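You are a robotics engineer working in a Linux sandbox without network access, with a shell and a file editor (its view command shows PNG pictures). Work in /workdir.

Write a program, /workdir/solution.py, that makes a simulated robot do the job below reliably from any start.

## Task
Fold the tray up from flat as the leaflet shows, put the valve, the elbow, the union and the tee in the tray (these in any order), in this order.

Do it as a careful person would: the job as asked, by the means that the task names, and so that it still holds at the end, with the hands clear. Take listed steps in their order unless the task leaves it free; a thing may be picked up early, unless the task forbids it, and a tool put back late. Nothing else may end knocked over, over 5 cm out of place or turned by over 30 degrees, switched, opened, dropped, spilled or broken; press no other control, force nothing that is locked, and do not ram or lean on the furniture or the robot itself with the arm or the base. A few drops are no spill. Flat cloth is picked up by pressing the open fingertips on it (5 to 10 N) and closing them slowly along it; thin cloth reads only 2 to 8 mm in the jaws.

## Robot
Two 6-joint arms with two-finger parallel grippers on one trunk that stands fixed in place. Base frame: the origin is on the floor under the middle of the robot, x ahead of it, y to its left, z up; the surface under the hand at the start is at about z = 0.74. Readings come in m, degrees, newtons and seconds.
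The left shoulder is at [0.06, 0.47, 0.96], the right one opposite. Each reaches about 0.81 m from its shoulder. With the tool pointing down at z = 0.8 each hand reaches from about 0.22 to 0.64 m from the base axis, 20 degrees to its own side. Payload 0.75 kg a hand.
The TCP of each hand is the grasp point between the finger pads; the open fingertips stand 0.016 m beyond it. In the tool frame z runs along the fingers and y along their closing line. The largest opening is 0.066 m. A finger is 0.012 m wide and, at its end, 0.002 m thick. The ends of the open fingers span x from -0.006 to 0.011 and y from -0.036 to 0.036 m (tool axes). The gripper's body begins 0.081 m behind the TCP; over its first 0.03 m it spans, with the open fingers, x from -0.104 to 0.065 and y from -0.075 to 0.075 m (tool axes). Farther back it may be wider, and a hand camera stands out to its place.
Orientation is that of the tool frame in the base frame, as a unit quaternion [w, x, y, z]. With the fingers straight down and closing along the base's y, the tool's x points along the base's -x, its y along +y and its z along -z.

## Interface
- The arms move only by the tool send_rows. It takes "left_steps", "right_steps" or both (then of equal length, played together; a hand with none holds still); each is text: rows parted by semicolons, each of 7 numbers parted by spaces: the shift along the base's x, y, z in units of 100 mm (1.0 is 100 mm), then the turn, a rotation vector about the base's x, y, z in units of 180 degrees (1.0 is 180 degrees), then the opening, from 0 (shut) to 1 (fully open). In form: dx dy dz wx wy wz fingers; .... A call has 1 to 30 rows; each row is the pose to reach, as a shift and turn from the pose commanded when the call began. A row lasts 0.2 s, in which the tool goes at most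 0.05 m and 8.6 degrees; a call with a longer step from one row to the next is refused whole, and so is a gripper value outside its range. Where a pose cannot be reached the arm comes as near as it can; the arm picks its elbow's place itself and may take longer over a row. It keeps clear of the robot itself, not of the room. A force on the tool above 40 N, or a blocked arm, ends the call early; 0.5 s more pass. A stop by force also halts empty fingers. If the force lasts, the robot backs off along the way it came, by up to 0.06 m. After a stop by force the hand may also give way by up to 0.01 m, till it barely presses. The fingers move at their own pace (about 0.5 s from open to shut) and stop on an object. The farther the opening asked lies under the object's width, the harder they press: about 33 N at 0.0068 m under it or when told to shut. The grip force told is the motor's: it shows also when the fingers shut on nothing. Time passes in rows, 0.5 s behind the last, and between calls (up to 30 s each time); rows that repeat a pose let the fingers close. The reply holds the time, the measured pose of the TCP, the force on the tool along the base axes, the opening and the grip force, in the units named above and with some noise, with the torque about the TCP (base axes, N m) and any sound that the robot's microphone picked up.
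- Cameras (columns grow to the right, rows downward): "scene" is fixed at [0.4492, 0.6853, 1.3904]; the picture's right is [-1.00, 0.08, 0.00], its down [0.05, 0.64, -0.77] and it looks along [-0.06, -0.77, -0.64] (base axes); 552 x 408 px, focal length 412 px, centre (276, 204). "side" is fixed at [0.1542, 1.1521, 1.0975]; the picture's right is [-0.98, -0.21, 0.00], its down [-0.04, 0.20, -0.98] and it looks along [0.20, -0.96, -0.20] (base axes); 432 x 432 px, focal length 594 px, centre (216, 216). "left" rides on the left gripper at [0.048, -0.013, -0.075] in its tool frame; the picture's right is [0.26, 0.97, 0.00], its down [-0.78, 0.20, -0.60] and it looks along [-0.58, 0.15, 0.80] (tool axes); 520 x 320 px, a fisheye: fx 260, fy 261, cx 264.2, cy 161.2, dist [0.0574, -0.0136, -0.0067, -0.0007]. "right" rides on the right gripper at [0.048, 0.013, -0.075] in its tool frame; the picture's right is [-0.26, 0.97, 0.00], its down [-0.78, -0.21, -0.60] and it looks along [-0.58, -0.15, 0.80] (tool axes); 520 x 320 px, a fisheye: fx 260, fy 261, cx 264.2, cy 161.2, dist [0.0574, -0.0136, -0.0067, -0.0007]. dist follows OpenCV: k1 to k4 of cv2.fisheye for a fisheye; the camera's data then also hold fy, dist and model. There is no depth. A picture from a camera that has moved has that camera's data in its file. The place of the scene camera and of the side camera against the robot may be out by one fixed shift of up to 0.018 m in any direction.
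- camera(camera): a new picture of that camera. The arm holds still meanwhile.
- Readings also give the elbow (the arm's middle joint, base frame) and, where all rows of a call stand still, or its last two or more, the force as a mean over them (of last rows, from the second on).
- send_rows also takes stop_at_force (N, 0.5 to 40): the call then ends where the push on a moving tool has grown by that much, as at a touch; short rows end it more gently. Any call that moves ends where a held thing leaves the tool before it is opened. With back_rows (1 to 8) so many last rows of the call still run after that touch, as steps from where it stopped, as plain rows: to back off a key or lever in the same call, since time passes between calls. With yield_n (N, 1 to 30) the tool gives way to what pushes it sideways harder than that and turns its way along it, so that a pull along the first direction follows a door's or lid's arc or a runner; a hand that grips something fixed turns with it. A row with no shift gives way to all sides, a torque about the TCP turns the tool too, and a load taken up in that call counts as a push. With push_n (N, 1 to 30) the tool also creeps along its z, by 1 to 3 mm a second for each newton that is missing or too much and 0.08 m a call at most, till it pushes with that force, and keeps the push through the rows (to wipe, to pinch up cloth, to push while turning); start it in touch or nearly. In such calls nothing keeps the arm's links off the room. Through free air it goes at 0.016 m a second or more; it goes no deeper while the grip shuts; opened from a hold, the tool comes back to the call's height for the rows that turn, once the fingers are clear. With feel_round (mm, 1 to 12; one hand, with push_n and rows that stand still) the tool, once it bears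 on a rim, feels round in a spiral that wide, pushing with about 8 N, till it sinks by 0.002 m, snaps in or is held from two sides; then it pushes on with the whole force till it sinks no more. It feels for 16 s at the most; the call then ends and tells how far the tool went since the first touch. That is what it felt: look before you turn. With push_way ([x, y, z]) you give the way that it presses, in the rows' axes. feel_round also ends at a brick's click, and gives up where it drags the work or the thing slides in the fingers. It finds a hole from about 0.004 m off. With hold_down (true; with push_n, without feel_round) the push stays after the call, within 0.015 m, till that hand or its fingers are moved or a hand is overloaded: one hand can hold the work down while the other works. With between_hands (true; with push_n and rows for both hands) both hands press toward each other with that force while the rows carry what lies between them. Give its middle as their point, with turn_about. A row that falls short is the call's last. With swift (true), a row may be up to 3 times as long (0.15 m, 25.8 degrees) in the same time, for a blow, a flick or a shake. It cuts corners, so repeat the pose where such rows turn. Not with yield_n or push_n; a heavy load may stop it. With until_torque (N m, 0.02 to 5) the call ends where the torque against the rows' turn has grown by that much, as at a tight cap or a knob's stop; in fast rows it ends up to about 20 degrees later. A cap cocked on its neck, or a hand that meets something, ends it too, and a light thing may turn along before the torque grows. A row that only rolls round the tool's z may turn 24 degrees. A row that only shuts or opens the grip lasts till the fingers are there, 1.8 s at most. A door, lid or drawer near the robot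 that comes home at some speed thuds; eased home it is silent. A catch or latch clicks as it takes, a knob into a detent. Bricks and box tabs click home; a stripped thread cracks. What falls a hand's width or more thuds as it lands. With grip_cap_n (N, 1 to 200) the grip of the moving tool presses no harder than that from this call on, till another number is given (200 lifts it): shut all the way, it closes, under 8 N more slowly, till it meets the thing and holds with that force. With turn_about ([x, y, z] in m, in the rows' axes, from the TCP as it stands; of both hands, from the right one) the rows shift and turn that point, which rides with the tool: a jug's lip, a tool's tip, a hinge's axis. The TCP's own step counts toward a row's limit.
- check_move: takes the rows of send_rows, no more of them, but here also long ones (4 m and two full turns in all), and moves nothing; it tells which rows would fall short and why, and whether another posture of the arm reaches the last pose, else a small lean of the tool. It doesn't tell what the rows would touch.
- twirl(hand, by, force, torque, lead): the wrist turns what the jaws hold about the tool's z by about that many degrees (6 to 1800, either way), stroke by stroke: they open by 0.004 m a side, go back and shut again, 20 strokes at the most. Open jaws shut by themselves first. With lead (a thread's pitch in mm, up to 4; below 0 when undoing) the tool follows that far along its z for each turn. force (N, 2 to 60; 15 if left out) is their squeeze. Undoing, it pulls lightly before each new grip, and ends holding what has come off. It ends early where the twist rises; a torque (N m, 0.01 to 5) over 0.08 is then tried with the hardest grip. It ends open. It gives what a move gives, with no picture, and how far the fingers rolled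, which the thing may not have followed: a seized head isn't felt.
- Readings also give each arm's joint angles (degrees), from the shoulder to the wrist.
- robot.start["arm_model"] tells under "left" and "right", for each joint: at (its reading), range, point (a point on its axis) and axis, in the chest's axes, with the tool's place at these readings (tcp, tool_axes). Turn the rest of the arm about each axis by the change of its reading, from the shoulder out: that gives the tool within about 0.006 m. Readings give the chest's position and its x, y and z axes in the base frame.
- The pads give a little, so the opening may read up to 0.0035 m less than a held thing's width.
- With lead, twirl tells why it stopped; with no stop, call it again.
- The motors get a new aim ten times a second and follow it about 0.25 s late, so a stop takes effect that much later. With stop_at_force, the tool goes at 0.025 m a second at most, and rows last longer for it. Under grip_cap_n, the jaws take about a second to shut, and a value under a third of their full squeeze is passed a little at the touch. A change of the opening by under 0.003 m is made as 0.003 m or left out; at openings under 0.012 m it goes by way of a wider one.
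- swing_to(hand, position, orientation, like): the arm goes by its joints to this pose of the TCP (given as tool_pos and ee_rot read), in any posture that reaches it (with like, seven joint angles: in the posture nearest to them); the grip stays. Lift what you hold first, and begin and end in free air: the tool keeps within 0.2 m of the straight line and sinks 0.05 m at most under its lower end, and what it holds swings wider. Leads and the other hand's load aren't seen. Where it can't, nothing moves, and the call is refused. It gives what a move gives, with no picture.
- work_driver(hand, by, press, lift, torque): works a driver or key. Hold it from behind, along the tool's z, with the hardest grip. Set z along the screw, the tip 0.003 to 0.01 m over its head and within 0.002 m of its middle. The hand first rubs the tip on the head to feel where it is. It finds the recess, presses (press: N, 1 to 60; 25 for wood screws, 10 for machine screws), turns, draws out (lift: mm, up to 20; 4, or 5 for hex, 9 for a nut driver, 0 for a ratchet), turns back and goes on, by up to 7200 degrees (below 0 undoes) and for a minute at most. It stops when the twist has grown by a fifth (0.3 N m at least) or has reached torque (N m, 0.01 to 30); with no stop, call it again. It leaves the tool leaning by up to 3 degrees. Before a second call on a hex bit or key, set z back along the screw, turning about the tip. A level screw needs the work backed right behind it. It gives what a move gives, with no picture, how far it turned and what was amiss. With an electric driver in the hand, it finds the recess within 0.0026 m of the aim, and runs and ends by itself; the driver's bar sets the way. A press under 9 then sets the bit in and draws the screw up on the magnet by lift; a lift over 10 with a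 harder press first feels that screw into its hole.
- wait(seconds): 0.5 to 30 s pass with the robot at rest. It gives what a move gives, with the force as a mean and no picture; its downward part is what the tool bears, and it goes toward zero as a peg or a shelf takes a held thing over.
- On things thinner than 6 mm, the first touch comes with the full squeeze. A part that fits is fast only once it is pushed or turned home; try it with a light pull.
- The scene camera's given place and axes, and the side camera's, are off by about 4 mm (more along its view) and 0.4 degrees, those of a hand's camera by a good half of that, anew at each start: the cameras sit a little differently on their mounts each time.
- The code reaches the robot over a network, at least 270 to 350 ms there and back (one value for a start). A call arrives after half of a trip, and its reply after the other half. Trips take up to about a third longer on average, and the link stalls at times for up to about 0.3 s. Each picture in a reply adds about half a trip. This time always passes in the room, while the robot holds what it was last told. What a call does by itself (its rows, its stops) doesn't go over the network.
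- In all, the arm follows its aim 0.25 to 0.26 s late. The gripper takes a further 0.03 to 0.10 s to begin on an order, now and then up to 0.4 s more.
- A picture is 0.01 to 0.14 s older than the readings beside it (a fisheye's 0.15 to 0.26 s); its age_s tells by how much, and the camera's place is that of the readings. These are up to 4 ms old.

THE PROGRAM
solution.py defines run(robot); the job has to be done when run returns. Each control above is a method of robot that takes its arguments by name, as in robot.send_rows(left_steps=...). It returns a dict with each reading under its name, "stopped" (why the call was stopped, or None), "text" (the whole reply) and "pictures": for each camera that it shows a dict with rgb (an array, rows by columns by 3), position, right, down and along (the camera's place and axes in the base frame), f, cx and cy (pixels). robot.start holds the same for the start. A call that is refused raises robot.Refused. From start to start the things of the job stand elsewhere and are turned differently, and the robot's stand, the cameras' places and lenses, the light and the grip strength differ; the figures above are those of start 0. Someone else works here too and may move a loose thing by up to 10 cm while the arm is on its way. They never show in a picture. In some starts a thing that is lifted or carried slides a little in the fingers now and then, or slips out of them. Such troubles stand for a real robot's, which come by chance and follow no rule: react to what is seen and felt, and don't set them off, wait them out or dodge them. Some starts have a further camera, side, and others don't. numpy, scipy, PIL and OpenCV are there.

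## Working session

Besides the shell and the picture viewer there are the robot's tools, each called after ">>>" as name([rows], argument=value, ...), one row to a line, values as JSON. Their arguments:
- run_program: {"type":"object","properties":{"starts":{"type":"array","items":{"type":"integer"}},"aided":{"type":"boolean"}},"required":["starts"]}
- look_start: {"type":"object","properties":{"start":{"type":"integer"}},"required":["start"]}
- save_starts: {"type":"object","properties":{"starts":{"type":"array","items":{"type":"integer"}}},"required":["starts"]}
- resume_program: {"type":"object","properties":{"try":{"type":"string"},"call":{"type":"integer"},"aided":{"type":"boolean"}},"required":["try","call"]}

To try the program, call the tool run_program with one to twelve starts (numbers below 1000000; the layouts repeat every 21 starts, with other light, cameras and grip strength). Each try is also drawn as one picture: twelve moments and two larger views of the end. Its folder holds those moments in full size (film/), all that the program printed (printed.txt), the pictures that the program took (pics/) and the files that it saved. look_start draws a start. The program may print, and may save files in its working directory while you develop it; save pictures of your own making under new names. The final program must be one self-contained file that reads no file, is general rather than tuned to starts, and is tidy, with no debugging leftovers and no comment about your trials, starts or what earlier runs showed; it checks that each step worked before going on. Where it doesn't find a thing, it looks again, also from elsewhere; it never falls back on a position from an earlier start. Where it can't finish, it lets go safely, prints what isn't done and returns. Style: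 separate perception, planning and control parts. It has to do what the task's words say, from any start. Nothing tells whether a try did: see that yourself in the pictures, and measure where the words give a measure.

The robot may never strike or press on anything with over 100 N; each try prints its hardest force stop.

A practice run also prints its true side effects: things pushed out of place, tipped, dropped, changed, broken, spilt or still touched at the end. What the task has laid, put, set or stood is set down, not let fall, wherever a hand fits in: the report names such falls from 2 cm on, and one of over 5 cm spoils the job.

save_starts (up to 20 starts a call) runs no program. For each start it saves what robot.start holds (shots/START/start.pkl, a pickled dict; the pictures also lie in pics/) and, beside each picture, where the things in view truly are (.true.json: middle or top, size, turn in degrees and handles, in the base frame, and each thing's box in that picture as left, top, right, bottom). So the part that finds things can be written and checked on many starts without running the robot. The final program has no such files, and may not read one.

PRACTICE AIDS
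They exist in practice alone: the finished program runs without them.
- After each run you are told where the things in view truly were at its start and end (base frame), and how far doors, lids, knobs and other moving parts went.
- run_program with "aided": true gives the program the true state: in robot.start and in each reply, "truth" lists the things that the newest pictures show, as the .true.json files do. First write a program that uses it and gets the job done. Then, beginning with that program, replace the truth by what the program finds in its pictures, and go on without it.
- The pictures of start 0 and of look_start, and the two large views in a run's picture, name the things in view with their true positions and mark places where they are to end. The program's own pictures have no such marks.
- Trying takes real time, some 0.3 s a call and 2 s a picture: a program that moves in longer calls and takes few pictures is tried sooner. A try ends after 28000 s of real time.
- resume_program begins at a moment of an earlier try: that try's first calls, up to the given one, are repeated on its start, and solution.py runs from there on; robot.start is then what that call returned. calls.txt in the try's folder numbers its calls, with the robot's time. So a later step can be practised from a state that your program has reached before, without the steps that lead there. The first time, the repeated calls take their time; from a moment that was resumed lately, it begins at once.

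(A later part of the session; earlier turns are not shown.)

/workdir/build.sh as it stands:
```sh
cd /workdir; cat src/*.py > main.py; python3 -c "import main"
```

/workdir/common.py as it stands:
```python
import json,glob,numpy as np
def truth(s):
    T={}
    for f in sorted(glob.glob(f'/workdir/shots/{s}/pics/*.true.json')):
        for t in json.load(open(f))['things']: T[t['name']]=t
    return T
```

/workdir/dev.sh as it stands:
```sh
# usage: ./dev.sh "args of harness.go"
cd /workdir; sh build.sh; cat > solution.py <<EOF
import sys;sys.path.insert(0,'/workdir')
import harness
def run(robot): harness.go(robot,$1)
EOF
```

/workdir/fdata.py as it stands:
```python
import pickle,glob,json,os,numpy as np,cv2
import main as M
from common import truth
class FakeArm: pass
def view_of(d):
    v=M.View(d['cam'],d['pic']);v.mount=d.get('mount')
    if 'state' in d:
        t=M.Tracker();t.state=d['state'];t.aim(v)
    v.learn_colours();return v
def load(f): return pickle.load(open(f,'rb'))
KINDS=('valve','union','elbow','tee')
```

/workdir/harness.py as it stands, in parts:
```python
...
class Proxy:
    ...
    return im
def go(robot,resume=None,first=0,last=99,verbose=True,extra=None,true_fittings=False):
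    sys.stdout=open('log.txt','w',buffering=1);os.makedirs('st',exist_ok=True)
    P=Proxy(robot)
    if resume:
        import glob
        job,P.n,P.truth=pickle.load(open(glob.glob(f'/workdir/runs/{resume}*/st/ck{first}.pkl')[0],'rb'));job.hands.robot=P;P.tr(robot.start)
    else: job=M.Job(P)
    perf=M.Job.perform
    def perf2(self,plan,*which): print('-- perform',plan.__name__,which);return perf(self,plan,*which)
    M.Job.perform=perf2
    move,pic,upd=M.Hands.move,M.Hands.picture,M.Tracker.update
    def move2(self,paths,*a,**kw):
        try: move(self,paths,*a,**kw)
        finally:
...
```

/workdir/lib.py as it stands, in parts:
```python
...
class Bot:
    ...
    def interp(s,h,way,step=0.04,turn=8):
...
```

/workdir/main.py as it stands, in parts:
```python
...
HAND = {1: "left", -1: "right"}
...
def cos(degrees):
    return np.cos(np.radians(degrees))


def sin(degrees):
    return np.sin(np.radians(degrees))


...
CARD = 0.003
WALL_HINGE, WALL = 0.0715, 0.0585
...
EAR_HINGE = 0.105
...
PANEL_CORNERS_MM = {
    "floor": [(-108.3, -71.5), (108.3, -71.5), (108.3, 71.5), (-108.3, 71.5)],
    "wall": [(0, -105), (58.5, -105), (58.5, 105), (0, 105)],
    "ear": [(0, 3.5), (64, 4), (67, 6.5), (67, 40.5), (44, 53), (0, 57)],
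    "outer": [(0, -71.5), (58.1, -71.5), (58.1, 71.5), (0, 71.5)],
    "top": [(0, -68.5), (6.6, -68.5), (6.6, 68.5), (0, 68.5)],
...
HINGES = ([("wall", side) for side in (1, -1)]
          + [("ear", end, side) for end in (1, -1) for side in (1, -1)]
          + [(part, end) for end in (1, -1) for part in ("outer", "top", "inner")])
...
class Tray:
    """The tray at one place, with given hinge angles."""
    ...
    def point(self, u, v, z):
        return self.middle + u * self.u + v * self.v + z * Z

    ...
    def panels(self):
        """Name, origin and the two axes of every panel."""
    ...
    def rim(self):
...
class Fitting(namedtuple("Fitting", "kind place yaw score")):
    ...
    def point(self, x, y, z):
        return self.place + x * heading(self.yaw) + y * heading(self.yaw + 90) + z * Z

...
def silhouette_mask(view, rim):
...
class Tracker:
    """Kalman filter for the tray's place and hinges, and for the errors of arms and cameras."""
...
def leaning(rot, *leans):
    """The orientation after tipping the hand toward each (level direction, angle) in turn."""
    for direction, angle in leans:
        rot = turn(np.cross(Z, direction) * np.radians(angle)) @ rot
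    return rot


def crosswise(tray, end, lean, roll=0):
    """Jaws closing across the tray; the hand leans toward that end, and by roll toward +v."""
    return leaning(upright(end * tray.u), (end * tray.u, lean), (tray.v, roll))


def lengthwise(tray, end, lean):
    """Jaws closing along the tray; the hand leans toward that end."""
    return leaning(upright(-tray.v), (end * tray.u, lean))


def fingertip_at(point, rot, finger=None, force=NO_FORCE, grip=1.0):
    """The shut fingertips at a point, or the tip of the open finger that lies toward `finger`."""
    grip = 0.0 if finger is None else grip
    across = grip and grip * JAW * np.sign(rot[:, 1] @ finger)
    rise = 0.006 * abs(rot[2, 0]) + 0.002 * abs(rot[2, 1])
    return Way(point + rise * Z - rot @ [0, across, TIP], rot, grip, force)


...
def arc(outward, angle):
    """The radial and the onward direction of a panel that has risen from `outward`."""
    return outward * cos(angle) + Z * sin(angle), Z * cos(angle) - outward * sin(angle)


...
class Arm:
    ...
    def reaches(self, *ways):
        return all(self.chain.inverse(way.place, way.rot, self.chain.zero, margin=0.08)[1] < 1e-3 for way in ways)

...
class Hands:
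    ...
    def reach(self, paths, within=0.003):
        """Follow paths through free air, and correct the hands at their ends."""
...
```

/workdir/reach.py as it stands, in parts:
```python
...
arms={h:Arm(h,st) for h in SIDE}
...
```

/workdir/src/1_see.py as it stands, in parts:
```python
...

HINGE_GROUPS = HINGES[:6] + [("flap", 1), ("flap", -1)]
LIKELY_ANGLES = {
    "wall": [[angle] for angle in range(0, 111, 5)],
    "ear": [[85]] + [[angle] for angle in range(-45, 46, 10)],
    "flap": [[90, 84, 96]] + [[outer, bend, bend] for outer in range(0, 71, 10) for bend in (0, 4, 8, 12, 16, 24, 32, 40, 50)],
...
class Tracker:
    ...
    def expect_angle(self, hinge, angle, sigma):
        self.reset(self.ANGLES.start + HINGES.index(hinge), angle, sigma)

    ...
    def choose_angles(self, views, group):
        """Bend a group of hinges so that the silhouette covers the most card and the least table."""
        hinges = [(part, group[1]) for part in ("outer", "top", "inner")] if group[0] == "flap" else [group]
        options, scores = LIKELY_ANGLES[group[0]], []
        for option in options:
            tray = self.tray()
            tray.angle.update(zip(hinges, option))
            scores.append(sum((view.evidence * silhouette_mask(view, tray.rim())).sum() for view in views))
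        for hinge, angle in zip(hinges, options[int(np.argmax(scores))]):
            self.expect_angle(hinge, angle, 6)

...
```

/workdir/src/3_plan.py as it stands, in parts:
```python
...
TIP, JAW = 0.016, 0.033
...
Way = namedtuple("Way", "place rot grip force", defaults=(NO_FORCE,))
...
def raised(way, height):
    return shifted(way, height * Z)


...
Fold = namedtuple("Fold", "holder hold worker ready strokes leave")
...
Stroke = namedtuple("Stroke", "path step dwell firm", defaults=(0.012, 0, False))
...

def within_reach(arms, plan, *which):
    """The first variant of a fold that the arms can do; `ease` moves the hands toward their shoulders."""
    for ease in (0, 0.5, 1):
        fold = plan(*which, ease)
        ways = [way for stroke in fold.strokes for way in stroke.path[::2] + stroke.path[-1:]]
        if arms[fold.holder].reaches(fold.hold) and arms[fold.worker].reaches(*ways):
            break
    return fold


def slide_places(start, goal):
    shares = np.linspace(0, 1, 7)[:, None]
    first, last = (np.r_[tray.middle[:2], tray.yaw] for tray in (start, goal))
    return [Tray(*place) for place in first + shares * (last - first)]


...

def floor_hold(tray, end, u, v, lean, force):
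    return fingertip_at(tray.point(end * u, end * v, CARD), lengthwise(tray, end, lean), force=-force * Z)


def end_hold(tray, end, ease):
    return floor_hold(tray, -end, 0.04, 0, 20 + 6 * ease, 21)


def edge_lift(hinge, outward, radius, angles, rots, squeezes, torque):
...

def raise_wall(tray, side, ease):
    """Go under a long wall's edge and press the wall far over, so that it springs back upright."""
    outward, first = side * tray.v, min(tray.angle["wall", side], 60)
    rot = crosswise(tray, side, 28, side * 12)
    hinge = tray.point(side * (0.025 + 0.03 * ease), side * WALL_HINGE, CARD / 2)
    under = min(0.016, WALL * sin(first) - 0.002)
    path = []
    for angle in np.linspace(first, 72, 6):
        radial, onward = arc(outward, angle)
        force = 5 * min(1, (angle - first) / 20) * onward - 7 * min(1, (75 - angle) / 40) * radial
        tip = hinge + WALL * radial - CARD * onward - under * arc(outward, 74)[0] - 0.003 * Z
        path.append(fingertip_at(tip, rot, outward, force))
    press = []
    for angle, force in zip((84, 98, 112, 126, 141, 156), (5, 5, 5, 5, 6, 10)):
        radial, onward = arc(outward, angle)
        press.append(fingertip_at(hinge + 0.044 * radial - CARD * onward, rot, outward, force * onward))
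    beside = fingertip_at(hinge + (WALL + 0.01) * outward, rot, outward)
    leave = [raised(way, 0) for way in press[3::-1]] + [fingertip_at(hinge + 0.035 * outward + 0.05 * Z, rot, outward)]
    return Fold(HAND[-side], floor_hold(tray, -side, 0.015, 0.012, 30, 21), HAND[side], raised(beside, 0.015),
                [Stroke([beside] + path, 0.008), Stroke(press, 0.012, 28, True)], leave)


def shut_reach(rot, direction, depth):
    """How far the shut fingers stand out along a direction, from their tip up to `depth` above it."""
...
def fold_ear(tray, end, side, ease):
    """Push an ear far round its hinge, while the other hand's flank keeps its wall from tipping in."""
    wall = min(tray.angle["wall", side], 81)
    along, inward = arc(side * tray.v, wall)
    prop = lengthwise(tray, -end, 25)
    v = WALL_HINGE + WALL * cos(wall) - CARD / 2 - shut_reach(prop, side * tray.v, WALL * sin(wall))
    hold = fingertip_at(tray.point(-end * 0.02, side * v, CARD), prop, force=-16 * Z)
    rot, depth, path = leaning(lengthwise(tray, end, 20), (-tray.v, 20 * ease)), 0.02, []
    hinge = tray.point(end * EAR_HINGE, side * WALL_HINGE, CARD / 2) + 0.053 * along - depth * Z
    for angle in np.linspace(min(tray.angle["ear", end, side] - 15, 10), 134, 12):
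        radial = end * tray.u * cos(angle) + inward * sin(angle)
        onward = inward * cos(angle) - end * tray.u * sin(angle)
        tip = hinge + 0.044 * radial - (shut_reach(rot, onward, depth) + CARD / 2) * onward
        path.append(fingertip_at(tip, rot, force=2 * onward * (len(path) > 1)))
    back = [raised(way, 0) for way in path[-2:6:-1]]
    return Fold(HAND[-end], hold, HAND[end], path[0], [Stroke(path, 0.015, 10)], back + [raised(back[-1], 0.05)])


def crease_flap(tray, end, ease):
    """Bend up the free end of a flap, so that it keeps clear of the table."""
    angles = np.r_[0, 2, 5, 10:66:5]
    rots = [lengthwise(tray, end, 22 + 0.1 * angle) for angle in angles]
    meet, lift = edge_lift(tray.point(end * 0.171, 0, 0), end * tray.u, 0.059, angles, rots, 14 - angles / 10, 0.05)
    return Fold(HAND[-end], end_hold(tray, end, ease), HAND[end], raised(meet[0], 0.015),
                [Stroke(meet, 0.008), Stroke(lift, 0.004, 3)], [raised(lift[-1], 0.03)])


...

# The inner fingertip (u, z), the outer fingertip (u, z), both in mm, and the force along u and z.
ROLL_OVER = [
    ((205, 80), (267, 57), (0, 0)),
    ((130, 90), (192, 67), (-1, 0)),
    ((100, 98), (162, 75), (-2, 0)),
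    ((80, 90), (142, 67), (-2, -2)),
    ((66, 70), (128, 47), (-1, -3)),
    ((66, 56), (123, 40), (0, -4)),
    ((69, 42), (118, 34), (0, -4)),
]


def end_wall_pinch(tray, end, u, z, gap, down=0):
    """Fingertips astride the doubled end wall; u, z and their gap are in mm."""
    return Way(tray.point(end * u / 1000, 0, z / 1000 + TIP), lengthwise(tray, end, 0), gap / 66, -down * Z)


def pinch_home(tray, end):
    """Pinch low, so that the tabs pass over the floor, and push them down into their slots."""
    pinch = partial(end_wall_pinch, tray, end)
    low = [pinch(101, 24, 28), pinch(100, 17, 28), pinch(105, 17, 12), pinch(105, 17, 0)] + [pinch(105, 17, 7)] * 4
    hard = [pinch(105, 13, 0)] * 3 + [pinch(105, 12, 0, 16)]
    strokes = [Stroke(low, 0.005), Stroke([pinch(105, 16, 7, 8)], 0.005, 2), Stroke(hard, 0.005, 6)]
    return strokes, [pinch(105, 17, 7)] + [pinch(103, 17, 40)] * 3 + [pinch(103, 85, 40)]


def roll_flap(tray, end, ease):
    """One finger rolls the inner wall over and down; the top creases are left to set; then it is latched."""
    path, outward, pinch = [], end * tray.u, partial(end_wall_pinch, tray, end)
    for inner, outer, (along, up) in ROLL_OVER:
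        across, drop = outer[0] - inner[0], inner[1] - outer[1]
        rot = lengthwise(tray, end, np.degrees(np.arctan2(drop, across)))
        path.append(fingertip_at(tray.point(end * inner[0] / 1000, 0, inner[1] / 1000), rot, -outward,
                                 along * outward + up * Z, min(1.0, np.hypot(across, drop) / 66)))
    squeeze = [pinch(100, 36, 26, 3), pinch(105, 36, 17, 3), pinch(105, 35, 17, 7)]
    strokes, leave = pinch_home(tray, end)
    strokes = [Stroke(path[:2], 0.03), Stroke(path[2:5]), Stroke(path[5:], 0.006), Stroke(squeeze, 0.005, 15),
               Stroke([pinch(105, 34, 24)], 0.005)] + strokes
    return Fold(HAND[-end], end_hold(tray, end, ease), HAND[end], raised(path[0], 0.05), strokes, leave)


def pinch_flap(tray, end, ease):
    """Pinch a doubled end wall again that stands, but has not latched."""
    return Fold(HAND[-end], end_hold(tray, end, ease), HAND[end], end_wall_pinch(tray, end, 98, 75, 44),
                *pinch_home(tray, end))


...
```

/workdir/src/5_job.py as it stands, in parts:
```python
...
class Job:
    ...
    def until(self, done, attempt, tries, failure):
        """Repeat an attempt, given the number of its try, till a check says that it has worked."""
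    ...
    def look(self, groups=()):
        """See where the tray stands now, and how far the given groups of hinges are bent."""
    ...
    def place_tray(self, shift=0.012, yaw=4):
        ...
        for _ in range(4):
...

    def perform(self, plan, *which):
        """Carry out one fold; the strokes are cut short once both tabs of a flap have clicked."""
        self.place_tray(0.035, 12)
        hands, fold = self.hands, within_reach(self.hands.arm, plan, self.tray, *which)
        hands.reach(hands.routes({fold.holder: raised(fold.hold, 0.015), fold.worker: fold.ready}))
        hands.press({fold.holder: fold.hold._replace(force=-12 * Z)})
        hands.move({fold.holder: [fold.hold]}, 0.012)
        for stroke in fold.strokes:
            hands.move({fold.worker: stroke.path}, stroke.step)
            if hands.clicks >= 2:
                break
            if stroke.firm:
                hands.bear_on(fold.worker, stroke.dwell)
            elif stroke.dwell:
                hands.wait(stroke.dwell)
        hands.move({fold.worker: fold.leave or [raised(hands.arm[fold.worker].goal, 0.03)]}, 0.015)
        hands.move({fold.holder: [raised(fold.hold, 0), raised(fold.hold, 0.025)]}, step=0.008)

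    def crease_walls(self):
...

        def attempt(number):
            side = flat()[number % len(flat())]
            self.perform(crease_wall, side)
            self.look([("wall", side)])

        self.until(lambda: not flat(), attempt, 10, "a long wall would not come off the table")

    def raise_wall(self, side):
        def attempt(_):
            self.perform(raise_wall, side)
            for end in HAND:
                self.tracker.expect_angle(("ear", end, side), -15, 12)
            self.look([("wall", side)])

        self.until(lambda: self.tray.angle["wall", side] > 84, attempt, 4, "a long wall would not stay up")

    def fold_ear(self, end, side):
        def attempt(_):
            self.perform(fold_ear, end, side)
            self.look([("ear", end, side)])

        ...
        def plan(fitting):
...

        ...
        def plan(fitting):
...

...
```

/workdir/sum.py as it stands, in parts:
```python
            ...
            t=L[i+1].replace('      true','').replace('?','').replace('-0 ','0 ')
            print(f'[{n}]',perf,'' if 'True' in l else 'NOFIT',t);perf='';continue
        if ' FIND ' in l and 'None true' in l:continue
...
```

```bash
cd /workdir
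cat > clear.py <<'EOF'
import numpy as np,itertools
from scipy.spatial import cKDTree
import main as M
def box(x,y,z,s=0.005):
    g=[np.linspace(a,b,max(2,int((b-a)/s)+1)) for a,b in(x,y,z)]
    P=np.stack(np.meshgrid(*g),-1).reshape(-1,3)
    on=np.zeros(len(P),bool)
    for k in range(3):on|=(P[:,k]==g[k][0])|(P[:,k]==g[k][-1])
    return P[on]
def parts(grip):
    o=grip*0.033;F=[]
    for d in np.arange(0,0.091,0.005):
        k=min(d,0.065)
        for sgn in(1,-1):
            F.append(box((-0.006-0.34*k,0.006+0.43*k),sorted((sgn*o,sgn*(o+0.002+0.4*k))),(0.016-d,0.016-d+1e-4)))
    return dict(finger=np.vstack(F),bar=box((-0.022,0.046),(-0.075,0.075),(-0.105,-0.074)),dummy=np.vstack([box((-0.104,-0.06),(-0.024,0.024),(-0.111,-0.081)),box((-0.12,-0.02),(-0.024,0.024),(-0.15,-0.105))]),
       body=box((-0.035,0.035),(-0.04,0.04),(-0.22,-0.105)),cam=box((0.035,0.065),(-0.03,0.03),(-0.105,-0.07)))
def world(w): return {k:w.place+p@w.rot.T for k,p in parts(w.grip).items()}
def clearance(fold):
    H={k:cKDTree(p) for k,p in world(fold.hold).items()};best=(9,)
    ways=[fold.ready]+[w for s in fold.strokes for w in s.path]+list(fold.leave)
    for i,w in enumerate(ways):
        for k,p in world(w).items():
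            for hk,t in H.items():
                d=t.query(p)[0].min()
                if d<best[0]:best=(d,i,len(ways),'worker '+k,'holder '+hk)
    return best
if __name__=='__main__':
    def T(**a):
        t=M.Tray(0.42,0,15)
        for k in t.angle:t.angle[k]=a.get(k[0],0)
        return t
    for ease in(0,1):
      for name,t,whiches in(('crease_wall',T(),[(1,),(-1,)]),('raise_wall',T(wall=20),[(1,),(-1,)]),('fold_ear',T(wall=90,ear=-39),[(1,1),(1,-1)]),('crease_flap',T(wall=85,ear=85),[(1,)]),('raise_flap',T(wall=85,top=20),[(1,)]),('roll_flap',T(wall=85,outer=50),[(1,),(-1,)]),('press_flap',T(),[(1,)])):
        for w in whiches:
            c=clearance(getattr(M,name)(t,*w,ease));print(name,w,ease,round(c[0]*1e3),c[1:])
EOF
python3 clear.py
```

```text
crease_wall (1,) 0 67 (13, 18, 'worker finger', 'holder bar')
crease_wall (-1,) 0 51 (14, 18, 'worker bar', 'holder dummy')
raise_wall (1,) 0 14 (13, 19, 'worker dummy', 'holder bar')
raise_wall (-1,) 0 9 (13, 19, 'worker dummy', 'holder bar')
fold_ear (1, 1) 0 43 (12, 18, 'worker bar', 'holder bar')
fold_ear (1, -1) 0 44 (12, 18, 'worker bar', 'holder bar')
crease_flap (1,) 0 136 (19, 20, 'worker finger', 'holder bar')
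raise_flap (1,) 0 59 (20, 25, 'worker bar', 'holder bar')
roll_flap (1,) 0 25 (13, 30, 'worker bar', 'holder bar')
roll_flap (-1,) 0 25 (13, 30, 'worker bar', 'holder bar')
press_flap (1,) 0 19 (7, 14, 'worker dummy', 'holder bar')
crease_wall (1,) 1 67 (13, 18, 'worker finger', 'holder bar')
crease_wall (-1,) 1 51 (14, 18, 'worker bar', 'holder dummy')
raise_wall (1,) 1 28 (13, 19, 'worker dummy', 'holder bar')
raise_wall (-1,) 1 25 (13, 19, 'worker dummy', 'holder bar')
fold_ear (1, 1) 1 37 (12, 18, 'worker bar', 'holder bar')
fold_ear (1, -1) 1 45 (12, 18, 'worker bar', 'holder bar')
crease_flap (1,) 1 148 (19, 20, 'worker finger', 'holder bar')
raise_flap (1,) 1 68 (20, 25, 'worker bar', 'holder bar')
roll_flap (1,) 1 37 (13, 30, 'worker bar', 'holder bar')
roll_flap (-1,) 1 37 (13, 30, 'worker bar', 'holder bar')
press_flap (1,) 1 54 (7, 14, 'worker dummy', 'holder bar')
```

```bash
cd /workdir; cat > srch.py <<'EOF'
from clear import *
from main import *
def panel_pts(t,names):
    P=[]
    for name,o,a,b in t.panels():
        if name not in names:continue
        c=np.array(M.PANEL_CORNERS_MM[name],np.float32)
        g=np.array([(x,y) for x in np.arange(c[:,0].min(),c[:,0].max()+1,4) for y in np.arange(c[:,1].min(),c[:,1].max()+1,4) if cv2.pointPolygonTest(c,(float(x),float(y)),False)>=0])/1e3
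        P.append(o+g@np.array([a,b]))
    return np.vstack(P)
PS=parts(0.0);PO=parts(1.0)
def pts(w,skip=()): return np.vstack([w.place+p@w.rot.T for k,p in (PO if w.grip else PS).items() if k not in skip])
for side in(1,-1):
    trays={}
    for ang in(20,50,100,125,140,150,162):
        t=Tray(0.42,0,15);t.angle['wall',side]=ang;t.angle['wall',-side]=20 if side==1 else 95
        for e in(1,-1):t.angle['ear',e,side]=-max(0,ang-135)*3;t.angle['ear',e,-side]=0 if side==1 else -30
        trays[ang]=(t,cKDTree(panel_pts(t,('wall','ear'))))
    tray=t;res=[]
    Hs=[];Ws=[]
    for hu,hv,hl,hr in product((0.015,0.025),(0.012,0.025,0.04),(25,30,35),(-8,0,8,15)):
        h=fingertip_at(tray.point(-side*hu,-side*hv,CARD),leaning(lengthwise(tray,-side,hl),(-side*tray.v,hr)));p=pts(h)
        Hs.append(((hu,hv,hl,hr),cKDTree(p),min(tr.query(p)[0].min() for _,tr in trays.values())))
    for wu,wl,wr in product((0.025,0.035),(22,28,34),(12,18)):
        rot=crosswise(tray,side,wl,side*wr);hinge=tray.point(side*wu,side*WALL_HINGE,CARD/2);P=[];c=9
        for ang in(125,140,150,162):
            ra,on=arc(side*tray.v,ang);w=fingertip_at(hinge+0.044*ra-CARD*on,rot,side*tray.v);P.append(pts(w)[::3]);c=min(c,trays[ang][1].query(pts(w,['finger']))[0].min())
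        Ws.append(((wu,wl,wr),np.vstack(P),c))
    print(side,'worker-tray',[(w[0],round(w[2]*1e3)) for w in Ws])
    for h in Hs:
        for w in Ws:
            if h[2]>0.008 or h[0]==(0.015,0.012,30,0):
                d=h[1].query(w[1],distance_upper_bound=0.06)[0].min();res.append((min(d-0.01,h[2],w[2]+0.005),h[0],w[0],round(d*1e3),round(h[2]*1e3),round(w[2]*1e3)))
    res.sort(reverse=True)
    for r in res[:6]:print(r[1:])
    print('now',[r[1:] for r in res if r[1]==(0.015,0.012,30,0) and r[2]==(0.025,28,12)])
EOF
time python3 srch.py
```

```text
1 worker-tray [((0.025, 22, 12), 11), ((0.025, 22, 18), 6), ((0.025, 28, 12), 7), ((0.025, 28, 18), 5), ((0.025, 34, 12), 1), ((0.025, 34, 18), 0), ((0.035, 22, 12), 10), ((0.035, 22, 18), 8), ((0.035, 28, 12), 3), ((0.035, 28, 18), 3), ((0.035, 34, 12), 1), ((0.035, 34, 18), 2)]Traceback (most recent call last):
  File "/workdir/srch.py", line 33, in <module>
    d=h[1].query(w[1],distance_upper_bound=0.06)[0].min();res.append((min(d-0.01,h[2],w[2]+0.005),h[0],w[0],round(d*1e3),round(h[2]*1e3),round(w[2]*1e3)))
                                                                                                            ~~~~~^^^^^^^
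OverflowError: cannot convert float infinity to integer

real	0m20.332s
user	0m20.479s
sys	0m0.032s
```

```bash
cd /workdir; sed -i 's/d=h\[1\].query(w\[1\],distance_upper_bound=0.06)\[0\].min();/d=min(0.06,h[1].query(w[1],distance_upper_bound=0.06)[0].min());/; s/    print(side,.worker-tray.*//; s/product((0.025,0.035),(22,28,34),(12,18))/product((0.025,0.035,0.045),(16,22,28),(6,12))/' srch.py; time python3 srch.py
```

```text
((0.025, 0.04, 30, 8), (0.045, 16, 12), 35, 20, 16)
((0.015, 0.04, 35, 8), (0.045, 16, 12), 36, 20, 16)
((0.025, 0.025, 30, 15), (0.045, 16, 12), 29, 27, 16)
((0.025, 0.025, 35, 15), (0.045, 16, 12), 38, 19, 16)
((0.025, 0.025, 35, 15), (0.035, 16, 12), 30, 19, 16)
((0.015, 0.025, 35, 15), (0.045, 16, 12), 30, 19, 16)
now [((0.015, 0.012, 30, 0), (0.025, 28, 12), 11, 14, 7)]
((0.025, 0.025, 30, 0), (0.045, 28, 12), 24, 14, 7)
((0.025, 0.025, 30, 0), (0.045, 28, 6), 22, 14, 9)
((0.015, 0.012, 35, 15), (0.045, 28, 12), 27, 11, 7)
((0.025, 0.012, 35, 15), (0.045, 28, 12), 34, 11, 7)
((0.025, 0.012, 35, 15), (0.045, 28, 6), 28, 11, 9)
((0.025, 0.012, 30, 15), (0.045, 28, 12), 26, 11, 7)
now [((0.015, 0.012, 30, 0), (0.025, 28, 12), 6, 2, 7)]
real	0m32.628s
user	0m32.756s
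sys	0m0.068s
```

```bash
cd /workdir; cat > earst.py <<'EOF'
import glob,pickle,numpy as np,main as M
from fdata import *
rows=[]
for r in glob.glob('runs/052*')+glob.glob('runs/049*')+glob.glob('runs/044*'):
    for f in sorted(glob.glob(r+'/st/fit*.pkl')):
        d=load(f)
        if len(d['pics'])!=2 or not d['good']:continue
        try:P=[load(f'{r}/st/pic{n}.pkl') for n in d['pics']]
        except Exception:continue
        T=P[0]['tray']
        if min(T.angle['wall',1],T.angle['wall',-1])<60:continue
        V=[]
        for p in P:
            p['state']=d['after'];V.append(view_of(p))
        t=M.Tracker();t.state=d['after']
        for h in M.HINGES[2:6]:
            sc=[]
            for a in[85]+list(range(-45,16,10)):
                tr=t.tray();tr.angle[h]=a;sc.append(sum((v.evidence*M.silhouette_mask(v,tr.rim())).sum() for v in V))
            rows.append((round(T.angle[h]),round(max(sc[1:])-sc[0]),-45+10*int(np.argmax(sc[1:]))))
rows.sort()
print('unfolded',[r for r in rows if r[0]<60]);F=sorted(r[1] for r in rows if r[0]>=60);print('folded',len(F),F[:3],F[-12:])
EOF
python3 earst.py
```

```text
unfolded [(-39, 551, -35), (-39, 554, -35), (-39, 562, -15), (-39, 571, -35), (-39, 586, -35), (-39, 603, -35), (-39, 604, -45), (-39, 637, -45), (-39, 701, -15), (-39, 751, -35), (-39, 758, -35), (-39, 914, -45), (-39, 981, -45), (-39, 1024, -45), (-39, 1087, -45), (-39, 1261, -45), (-39, 1317, -35), (-39, 1485, -35), (-39, 1572, -45), (-38, 717, -35), (-38, 744, -35), (-37, 1532, -35), (-37, 1621, -35), (-37, 1735, -35), (-37, 1754, -35), (-35, 1934, -35), (-35, 2013, -35), (-35, 2047, -35), (-34, 565, -35), (-15, 1413, -15), (-15, 1452, -15), (-15, 1687, -15), (-15, 1894, -15), (-15, 1986, -15), (-15, 2036, -15), (-13, 460, -15), (-13, 464, -15), (-13, 475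, -15), (-13, 495, -15), (-13, 755, -15), (-13, 765, -15), (-13, 1450, -15), (-13, 1484, -15), (-13, 1636, -15), (-13, 1661, -15), (-4, -2, 15), (-4, 2, 5), (-4, 488, -5), (-4, 598, -5), (-4, 885, -5), (-4, 911, -5), (-4, 923, -5), (-4, 990, -5), (-4, 1061, -5), (-4, 1243, -5), (-4, 1342, -5), (-4, 1404, -5), (4, 1266, 5)]
folded 182 [-1028, -1015, -983] [-87, -76, -69, -64, -41, -40, -39, -32, -18, 11, 104, 188]
```

```bash
cd /workdir; python3 - <<'EOF'
def sub(f,*pairs):
    s=open(f).read()
    for a,b in pairs:
        assert a in s,a
        s=s.replace(a,b)
    open(f,'w').write(s)
open('ed.py','w').write('''def sub(f,*pairs):
    f='/workdir/'+f;s=open(f).read()
    for a,b in pairs:
        assert a in s,a
        s=s.replace(a,b)
    open(f,'w').write(s)
def between(f,a,b,new):
    f='/workdir/'+f;s=open(f).read();i=s.index(a);j=s.index(b,i) if b else len(s);open(f,'w').write(s[:i]+new+s[j:])
''')
from ed import *
sub('src/1_see.py',('[[angle] for angle in range(-45, 46, 10)]','[[angle] for angle in range(-45, 16, 10)]'),
('''        for hinge, angle in zip(hinges, options[int(np.argmax(scores))]):''','''        scores[0] += HIDDEN_EAR_PIXELS * (group[0] == "ear")
        for hinge, angle in zip(hinges, options[int(np.argmax(scores))]):'''),
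('''HINGE_GROUPS = ''','''HIDDEN_EAR_PIXELS = 250
HINGE_GROUPS = '''))
sub('src/3_plan.py',
('''def floor_hold(tray, end, u, v, lean, force):
    return fingertip_at(tray.point(end * u, end * v, CARD), lengthwise(tray, end, lean), force=-force * Z)


def end_hold(tray, end, ease):
    return floor_hold(tray, -end, 0.04, 0, 20 + 6 * ease, 21)
''','''def end_hold(tray, end, ease):
    """Fingertips on the floor, out of the way of the work on one end."""
    return fingertip_at(tray.point(-end * 0.042, 0, CARD), lengthwise(tray, -end, 22 + 4 * ease), force=-21 * Z)
'''),
('def raise_wall(tray, side, ease):','def raise_wall(tray, side, most, ease):'),
('side * (0.025 + 0.03 * ease), side * WALL_HINGE','side * (0.04 + 0.02 * ease), side * WALL_HINGE'),
('(84, 98, 112, 126, 141, 156), (5','(84, 98, 112, 126, 143, most), (5'),
('''    return Fold(HAND[-side], floor_hold(tray, -side, 0.015, 0.012, 30, 21), HAND[side],''','''    hold = fingertip_at(tray.point(-side * 0.025, -side * 0.012, CARD),
                        leaning(lengthwise(tray, -side, 33), (-side * tray.v, 15)), force=-21 * Z)
    return Fold(HAND[-side], hold, HAND[side],'''))
between('src/3_plan.py','    rot, depth, path = leaning(lengthwise(tray, end, 20)','def crease_flap','''    rot, depth, path = leaning(lengthwise(tray, end, 20), (-tray.v, 20 * ease)), 0.02, []
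    for angle in np.linspace(-80, 134, 14):
        along, inward = arc(side * tray.v, wall + np.interp(angle, (90, 134), (0, 6)))
        hinge = tray.point(end * EAR_HINGE, side * WALL_HINGE, CARD / 2) + 0.053 * along - depth * Z
        radial = end * tray.u * cos(angle) + inward * sin(angle)
        onward = inward * cos(angle) - end * tray.u * sin(angle)
        radius = np.interp(angle, (-80, -15, 30), (0.03, 0.036, 0.044))
        push = 0 * onward if angle < -20 else 2 * onward if angle < 90 else -2 * end * tray.u
        path.append(fingertip_at(hinge + radius * radial - (shut_reach(rot, onward, depth) + CARD / 2) * onward, rot, force=push))
    back = [raised(way, 0) for way in path[-2:-6:-1]]
    return Fold(HAND[-end], hold, HAND[end], path[0], [Stroke(path, 0.015, 10)], back + [raised(back[-1], 0.05)])


''')
sub('src/3_plan.py',('''    along, inward = arc(side * tray.v, wall)
    prop =''','''    prop ='''))
between('src/3_plan.py','# The inner fingertip (u, z), the outer','def pinch_flap','''# The inner fingertip (u, z), the outer fingertip (u, z), both in mm, and the force along u and z.
OVER_STRAIGHT_FLAP = [
    ((205, 80), (267, 57), (0, 0)),
    ((130, 90), (192, 67), (-1, 0)),
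    ((100, 98), (162, 75), (-2, 0)),
    ((80, 90), (142, 67), (-2, -2)),
    ((66, 70), (128, 47), (-1, -3)),
    ((66, 56), (123, 40), (0, -4)),
    ((69, 42), (118, 34), (0, -4)),
]
OVER_CURLED_FLAP = [
    ((140, 80), (190, 38), (0, 0)),
    ((105, 80), (155, 38), (-1, 0)),
    ((90, 85), (140, 43), (-2, 0)),
    ((78, 88), (128, 46), (-3, 0)),
    ((66, 76), (114, 46), (-3, 0)),
    ((66, 56), (114, 38), (-2, -4)),
    ((69, 42), (116, 34), (0, -4)),
]


def end_wall_pinch(tray, end, u, z, gap, down=0, out=0):
    """Fingertips astride the doubled end wall; u, z and their gap are in mm."""
    return Way(tray.point(end * u / 1000, 0, z / 1000 + TIP), lengthwise(tray, end, 0), gap / 66,
               out * end * tray.u - down * Z)


def pinch_home(tray, end):
    """Pinch low, so that the tabs pass over the floor, and push them down into their slots."""
    pinch = partial(end_wall_pinch, tray, end)
    strokes = [
        Stroke([pinch(100, 28, 32, 3, 2), pinch(97, 16, 40, 5, 2), pinch(97, 9, 40, 5, 2)], 0.005),
        Stroke([pinch(100, 9, 26), pinch(104, 9, 12)] + [pinch(105, 9, 0)] * 3, 0.005, 3),
        Stroke([pinch(105, 9, 7)] * 4 + [pinch(105, 8, 7, 8)], 0.005, 3),
        Stroke([pinch(105, 8, 0)] * 3 + [pinch(105, 7, 0, 16)], 0.005, 6),
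    ]
    return strokes, [pinch(105, 10, 7)] + [pinch(103, 10, 40)] * 3 + [pinch(103, 85, 40)]


def roll_flap(tray, end, ease):
    """One finger rolls the inner wall over and down; the top creases are left to set; then it is latched."""
    path, outward, pinch = [], end * tray.u, partial(end_wall_pinch, tray, end)
    curled = tray.angle["top", end] + tray.angle["inner", end] > 70
    for inner, outer, (along, up) in OVER_CURLED_FLAP if curled else OVER_STRAIGHT_FLAP:
        across, drop = outer[0] - inner[0], inner[1] - outer[1]
        rot = lengthwise(tray, end, np.degrees(np.arctan2(drop, across)))
        path.append(fingertip_at(tray.point(end * inner[0] / 1000, 0, inner[1] / 1000), rot, -outward,
                                 along * outward + up * Z, min(1.0, np.hypot(across, drop) / 66)))
    squeeze = [pinch(100, 36, 26, 3), pinch(102, 36, 17, 3), pinch(102, 35, 17, 6)]
    strokes, leave = pinch_home(tray, end)
    strokes = [Stroke(path[:2], 0.03), Stroke(path[2:5]), Stroke(path[5:], 0.006), Stroke(squeeze, 0.005, 12),
               Stroke([pinch(101, 34, 26, 0, 2)], 0.005)] + strokes
    return Fold(HAND[-end], end_hold(tray, end, ease), HAND[end], raised(path[0], 0.06), strokes, leave)


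''')
between('src/3_plan.py','def within_reach','def slide_places','''def within_reach(arms, plan, *which):
    """The first variant of a fold that the arms can do, or None; `ease` spares their reach."""
    for ease in (0, 0.5, 1):
        fold = plan(*which, ease)
        ways = [way for stroke in fold.strokes for way in stroke.path[::2] + stroke.path[-1:]]
        if arms[fold.holder].reaches(fold.hold) and arms[fold.worker].reaches(*ways):
            return fold
    return None


''')
sub('src/5_job.py',('''        self.place_tray(0.035, 12)
        hands, fold = self.hands, within_reach(self.hands.arm, plan, self.tray, *which)
''','''        hands = self.hands
        self.place_tray(0.05, 18)
        if not within_reach(hands.arm, plan, self.tray, *which):
            self.place_tray()
        fold = within_reach(hands.arm, plan, self.tray, *which) or plan(self.tray, *which, 1)
'''),
('''        def attempt(_):
            self.perform(raise_wall, side)
            for end in HAND:
                self.tracker.expect_angle(("ear", end, side), -15, 12)
            self.look([("wall", side)])

        self.until(lambda: self.tray.angle["wall", side] > 84''','''        def attempt(number):
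            self.perform(raise_wall, side, 159 + 4 * number)
            for end in HAND:
                self.tracker.expect_angle(("ear", end, side), -30, 12)
            self.look([("wall", side), ("ear", 1, side), ("ear", -1, side)])

        self.until(lambda: self.tray.angle["wall", side] > 88'''),
('''self.look([("ear", end, side)])''','''self.tracker.expect_angle(("ear", end, side), 85, 6)
            self.look([("wall", side), ("ear", end, side)])'''))
sub('harness.py',("def perf2(self,plan,*which): print(","def perf2(self,plan,*which):\n        job.hands.robot=None;pickle.dump((job,P.n,P.truth),open(f'st/at{P.n}.pkl','wb'));job.hands.robot=P\n        print("),
("def go(robot,resume=None,","def go(robot,resume=None,at=None,"),("/st/ck{first}.pkl')[0]","/st/'+(f'at{at}' if at else f'ck{first}')+'.pkl')[0]"))
sub('clear.py',("[(1,),(-1,)]),('fold_ear'","[(1,160),(-1,160)]),('fold_ear'"))
sub('sum.py',("            print(f'[{n}]',perf,'' if 'True' in l else 'NOFIT',t);","            num=lambda s:[float(x) for x in re.findall(r'-?[\\d.]+',re.sub(r' t\\d+','',s))];e=num(l[l.index('('):]);tt=num(t) if t.strip() else e;names='x y yaw W+ W- E++ E+- E-+ E--'.split()\n            bad=[f'{k}={a:.0f}' for k,a,b,tol in zip(names,e,tt,(6,6,3,4,4,20,20,20,20)) if abs(a-b)>tol]\n            print(f'[{n}]',perf,'' if 'True' in l else 'NOFIT',t,'EST '+' '.join(bad) if bad else '');"))
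EOF
sh build.sh; python3 clear.py | head -11; cat reach.py | head -30
```

```text
crease_wall (1,) 0 67 (13, 18, 'worker finger', 'holder bar')
crease_wall (-1,) 0 51 (14, 18, 'worker bar', 'holder dummy')
raise_wall (1, 160) 0 41 (13, 19, 'worker dummy', 'holder bar')
raise_wall (-1, 160) 0 25 (13, 19, 'worker dummy', 'holder bar')
fold_ear (1, 1) 0 42 (0, 20, 'worker bar', 'holder bar')
fold_ear (1, -1) 0 43 (0, 20, 'worker bar', 'holder bar')
crease_flap (1,) 0 142 (19, 20, 'worker finger', 'holder bar')
raise_flap (1,) 0 63 (20, 25, 'worker bar', 'holder bar')
roll_flap (1,) 0 28 (14, 34, 'worker bar', 'holder bar')
roll_flap (-1,) 0 28 (14, 34, 'worker bar', 'holder bar')
press_flap (1,) 0 23 (7, 14, 'worker dummy', 'holder bar')
import pickle,numpy as np,sys
from main import *
st=pickle.load(open('shots/0/start.pkl','rb'))
def check(fold):
    out=[]
    for hand,ways in((fold.holder,[raised(fold.hold,0.11),fold.hold]),(fold.worker,[raised(fold.ready,max(0,TABLE+.126-fold.ready.place[2])),fold.ready]+[w for s in fold.strokes for w in s.path])):
        A=Arm(hand,st);q=A.q;m=99;j=None
        for i,w in enumerate(ways):
            q,miss=A.chain.inverse(w.place,w.rot,q)
            J=A.chain.forward(q)[2];qq=q+A.GIVE*(J[:3].T@w.force)
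            mar=np.degrees(np.minimum(qq-A.chain.limits[:,0],A.chain.limits[:,1]-qq))
            v=-miss*1e3 if miss>1e-3 else mar.min()
            if v<m:m,j=v,(mar.argmin(),i)
        out.append('%s %4.0f j%d@%-2d'%(hand[0],m,*j))
    return ' '.join(out)
def T(x,y,yaw,**k):
    t=Tray(x,y,yaw)
    for h in HINGES: t.angle[h]=k.get(h[0],0)
    return t
arms={h:Arm(h,st) for h in SIDE}
for x,y,yaw in[(0.395,0.01,11),(0.41,0,15),(0.425,-0.01,19),(0.445,0,15),(0.445,-0.01,11),(0.445,0.01,19)]:
    print(x,y,yaw)
    W=lambda *a:within_reach(arms,*a)
    for name,f in[('cw',lambda s:W(crease_wall,T(x,y,yaw,wall=0),s)),('rw',lambda s:W(raise_wall,T(x,y,yaw,wall=15),s)),('ear',lambda s:W(fold_ear,T(x,y,yaw,wall=87,ear=-20),s,1)),('ear',lambda s:W(fold_ear,T(x,y,yaw,wall=87,ear=-20),s,-1)),('cf',lambda s:W(crease_flap,T(x,y,yaw),s)),('rf',lambda s:W(raise_flap,T(x,y,yaw,inner=25),s)),('roll',lambda s:W(roll_flap,T(x,y,yaw),s))]:
        print('  %-4s'%name,check(f(1)),'|',check(f(-1)))
```

```bash
cd /workdir; python3 - <<'EOF'
from ed import *
sub('reach.py',("W=lambda *a:within_reach(arms,*a)","W=lambda *a:within_reach(arms,*a) or a[0](*a[1:],1)"),("T(x,y,yaw,wall=15),s))","T(x,y,yaw,wall=15),s,160))"),("[(0.395,0.01,11),(0.41,0,15),(0.425,-0.01,19),(0.445,0,15),(0.445,-0.01,11),(0.445,0.01,19)]","[(0.395,0.01,11),(0.425,-0.01,19),(0.44,0,15)]"),
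("('roll',lambda s:W(roll_flap,T(x,y,yaw),s))","('roll',lambda s:W(roll_flap,T(x,y,yaw),s)),('curl',lambda s:W(roll_flap,T(x,y,yaw,top=90),s))"))
EOF
python3 reach.py
```

```text
0.395 0.01 11
  cw   l   12 j1@1  r   25 j1@15 | r   30 j1@1  l    8 j1@3 
  rw   r   25 j1@1  l   16 j1@2  | l   21 j1@1  r   29 j1@14
  ear  r   10 j1@1  l   26 j1@3  | l   21 j1@1  r    5 j1@3 
  ear  r   23 j1@1  l   40 j1@15 | l   28 j1@1  r   34 j1@15
  cf   r   19 j1@1  l   45 j1@4  | l   26 j1@1  r   33 j1@4 
  rf   r   19 j1@1  l   38 j1@21 | l   26 j1@1  r   31 j1@21
  roll r   19 j1@1  l   27 j1@29 | l   26 j1@1  r   20 j1@29
  curl r   19 j1@1  l   27 j1@29 | l   26 j1@1  r   20 j1@29
0.425 -0.01 19
  cw   l   10 j1@1  r   25 j1@15 | r   29 j1@1  l    4 j1@3 
  rw   r   22 j1@1  l   14 j1@2  | l   18 j1@1  r   25 j1@14
  ear  r    4 j1@1  l   25 j1@1  | l   17 j1@1  r    8 j1@4 
  ear  r   21 j1@1  l   36 j1@15 | l   23 j1@1  r   30 j1@15
  cf   r   15 j1@1  l   44 j1@4  | l   22 j1@1  r   24 j1@4 
  rf   r   15 j1@1  l   33 j1@21 | l   22 j1@1  r   25 j1@2 
  roll r   15 j1@1  l   23 j1@29 | l   22 j1@1  r   16 j1@29
  curl r   15 j1@1  l   23 j1@29 | l   22 j1@1  r   16 j1@29
0.44 0 15
  cw   l    6 j1@1  r   19 j1@15 | r   25 j1@1  l    6 j1@3 
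  rw   r   20 j1@1  l    9 j1@2  | l   16 j1@1  r   24 j1@14
  ear  r    0 j1@1  l   25 j1@3  | l   15 j1@1  r    6 j1@4 
  ear  r   19 j1@1  l   36 j1@15 | l   22 j1@1  r   28 j1@15
  cf   r   13 j1@1  l   42 j1@4  | l   21 j1@1  r   25 j1@4 
  rf   r   13 j1@1  l   32 j1@21 | l   21 j1@1  r   24 j1@21
  roll r   13 j1@1  l   22 j1@29 | l   21 j1@1  r   14 j1@29
  curl r   13 j1@1  l   22 j1@29 | l   21 j1@1  r   14 j1@29
```

```bash
cd /workdir; python3 - <<'EOF'
from ed import *
sub('src/3_plan.py',("prop = lengthwise(tray, -end, 25)","prop = leaning(lengthwise(tray, -end, 25), (-tray.v, 12 * ease))"))
EOF
sh dev.sh "resume='052_start3',first=10,true_fittings=True"; python3 reach.py | grep -A4 0.44 | grep ear
```

```text
  ear  r    4 j1@1  l   24 j1@3  | l   18 j1@1  r    6 j1@4 
  ear  r   19 j1@1  l   36 j1@15 | l   22 j1@1  r   28 j1@15
```

>>> resume_program(try="052_start3", call=200, aided=true)

```text
start 3: the program ran to its end; ended at 944 s after 165 calls; force stops 2, the hardest at 45 N; side effects: none; picture: runs/053_start3/film.png
truly, at the start (base frame, m): tray middle [0.465, -0.084, 0.741], turned 107.0 degrees; valve middle [0.371, 0.282, 0.763], turned -162.0 degrees; tray inside top [0.461, -0.085, 0.743], turned 107.0 degrees; elbow middle [0.64, -0.14, 0.752], turned 32.0 degrees; union middle [0.593, 0.177, 0.761], turned 52.0 degrees; tee middle [0.578, -0.396, 0.752], turned -18.0 degrees; tray left back ear middle [0.409, -0.243, 0.741], turned to 0.0 degrees (shut 90.0, open 0.0); tray back wall middle [0.369, -0.112, 0.741], turned to -0.0 degrees (shut 90.0, open 0.0); tray right back ear middle [0.331, 0.019, 0.741], turned to 0.0 degrees (shut 90.0, open 0.0); tray left outer wall middle [0.504, -0.215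, 0.741], turned to -0.0 degrees (shut 90.0, open 0.0); tray left wall top middle [0.514, -0.246, 0.741], turned to 0.0 degrees (shut 90.0, open 0.0); tray right inner wall middle [0.407, 0.11, 0.741], turned to 0.0 degrees (shut 90.0, open 0.0); tray right wall top middle [0.417, 0.079, 0.741], turned to 0.0 degrees (shut 90.0, open 0.0); tray left inner wall middle [0.523, -0.277, 0.741], turned to 0.0 degrees (shut 90.0, open 0.0); tray right outer wall middle [0.426, 0.048, 0.741], turned to 0.0 degrees (shut 90.0, open 0.0); tray left front ear middle [0.599, -0.187, 0.741], turned to 0.0 degrees (shut 90.0, open 0.0)
truly, at the end (base frame, m): tray middle [0.448, -0.006, 0.741], turned 107.0 degrees; valve middle [0.47, 0.04, 0.766], turned -163.0 degrees; tray inside top [0.444, -0.007, 0.743], turned 107.0 degrees; elbow middle [0.499, -0.034, 0.755], turned 18.0 degrees; union middle [0.402, 0.025, 0.764], turned 62.0 degrees; tee middle [0.435, -0.051, 0.755], turned 17.0 degrees; tray left wall top middle [0.478, -0.107, 0.8], turned to 80.2 degrees (shut 90.0, open 0.0); tray right wall top middle [0.418, 0.095, 0.8], turned to 80.6 degrees (shut 90.0, open 0.0); tray left back ear middle [0.44, -0.118, 0.77], turned to 89.6 degrees (shut 90.0, open 0.0); tray left outer wall middle [0.479, -0.11, 0.771], turned to 89.6 degrees (shut 90.0, open 0.0); tray right front ear middle [0.456, 0.106, 0.77], turned to 89.6 degrees (shut 90.0, open 0.0); tray left inner wall middle [0.477, -0.104, 0.772], turned to 99.0 degrees (shut 90.0, open 0.0); tray right outer wall middle [0.417, 0.098, 0.771], turned to 89.6 degrees (shut 90.0, open 0.0); tray right inner wall middle [0.419, 0.091, 0.772], turned to 98.6 degrees (shut 90.0, open 0.0); tray left front ear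 middle [0.516, -0.096, 0.77], turned to 89.6 degrees (shut 90.0, open 0.0); tray right back ear middle [0.38, 0.083, 0.77], turned to 89.6 degrees (shut 90.0, open 0.0)
truly, parts that move: tray left back ear turns from 90 (shut) to 0 (open) degrees: 0 at the start, -71.3 to 150.6 on the way, 89.6 at the end; tray back wall turns from 90 (shut) to 0 (open) degrees: -0 at the start, -0 to 158.8 on the way, 89.3 at the end; tray right back ear turns from 90 (shut) to 0 (open) degrees: 0 at the start, -71.3 to 144.4 on the way, 89.6 at the end; tray left outer wall turns from 90 (shut) to 0 (open) degrees: -0 at the start, -0.1 to 90.4 on the way, 89.6 at the end; tray left wall top turns from 90 (shut) to 0 (open) degrees: 0 at the start, 0 to 99.1 on the way, 80.2 at the end; tray right inner wall turns from 90 (shut) to 0 (open) degrees: 0 at the start, -4.9 to 109.6 on the way, 98.6 at the end; tray right wall top turns from 90 (shut) to 0 (open) degrees: 0 at the start, 0 to 98.4 on the way, 80.6 at the end; tray left inner wall turns from 90 (shut) to 0 (open) degrees: 0 at the start, -4.1 to 108.6 on the way, 99 at the end
```

```bash
cd /workdir; python3 sum.py 053
```

```text
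#### /workdir/runs/053_start3
[212] crease_flap(1,)   (450 -6 16.0) W 83 83 E 82 86 84 89 L 0 17 3 R 0 0 0 
[224] raise_flap(1,)   (449 -6 17.0) W 82 83 E 82 86 84 89 L 50 19 2 R 0 0 0 
   !! 241 heard: click, click
   !! 242 stopped in row 5 (right hand): the force on the tool passed its limit at 40 N 
Trying again: a move ended early (stopped in row 5 (right hand): the force on the tool passed its limit at 40 N 
[249] roll_flap(1,)   (448 -4 17.0) W 87 88 E 90 90 84 89 L 90 80 99 R 0 0 0 
[261] crease_flap(-1,)   (447 -4 17.0) W 88 88 E 90 90 84 89 L 90 80 99 R 0 14 5 
[273] raise_flap(-1,)   (447 -5 17.0) W 88 88 E 90 90 86 90 L 90 80 99 R 50 16 3 
   !! 287 heard: click, click
[293] roll_flap(-1,)   (448 -6 17.0) W 88 88 E 90 90 90 90 L 90 81 99 R 90 80 99 
[309]    (448 -6 17.0) W 89 89 E 90 90 90 90 L 90 81 99 R 90 80 99 
[326]    (448 -6 17.0) W 89 89 E 90 90 90 90 L 90 81 99 R 90 80 99 
[342]    (448 -6 17.0) W 89 89 E 90 90 90 90 L 90 81 99 R 90 80 99 
[358]    (448 -6 17.0) W 89 89 E 90 90 90 90 L 90 81 99 R 90 80 99 
[361]    (448 -6 17.0) W 89 89 E 90 90 90 90 L 90 81 99 R 90 80 99 
```

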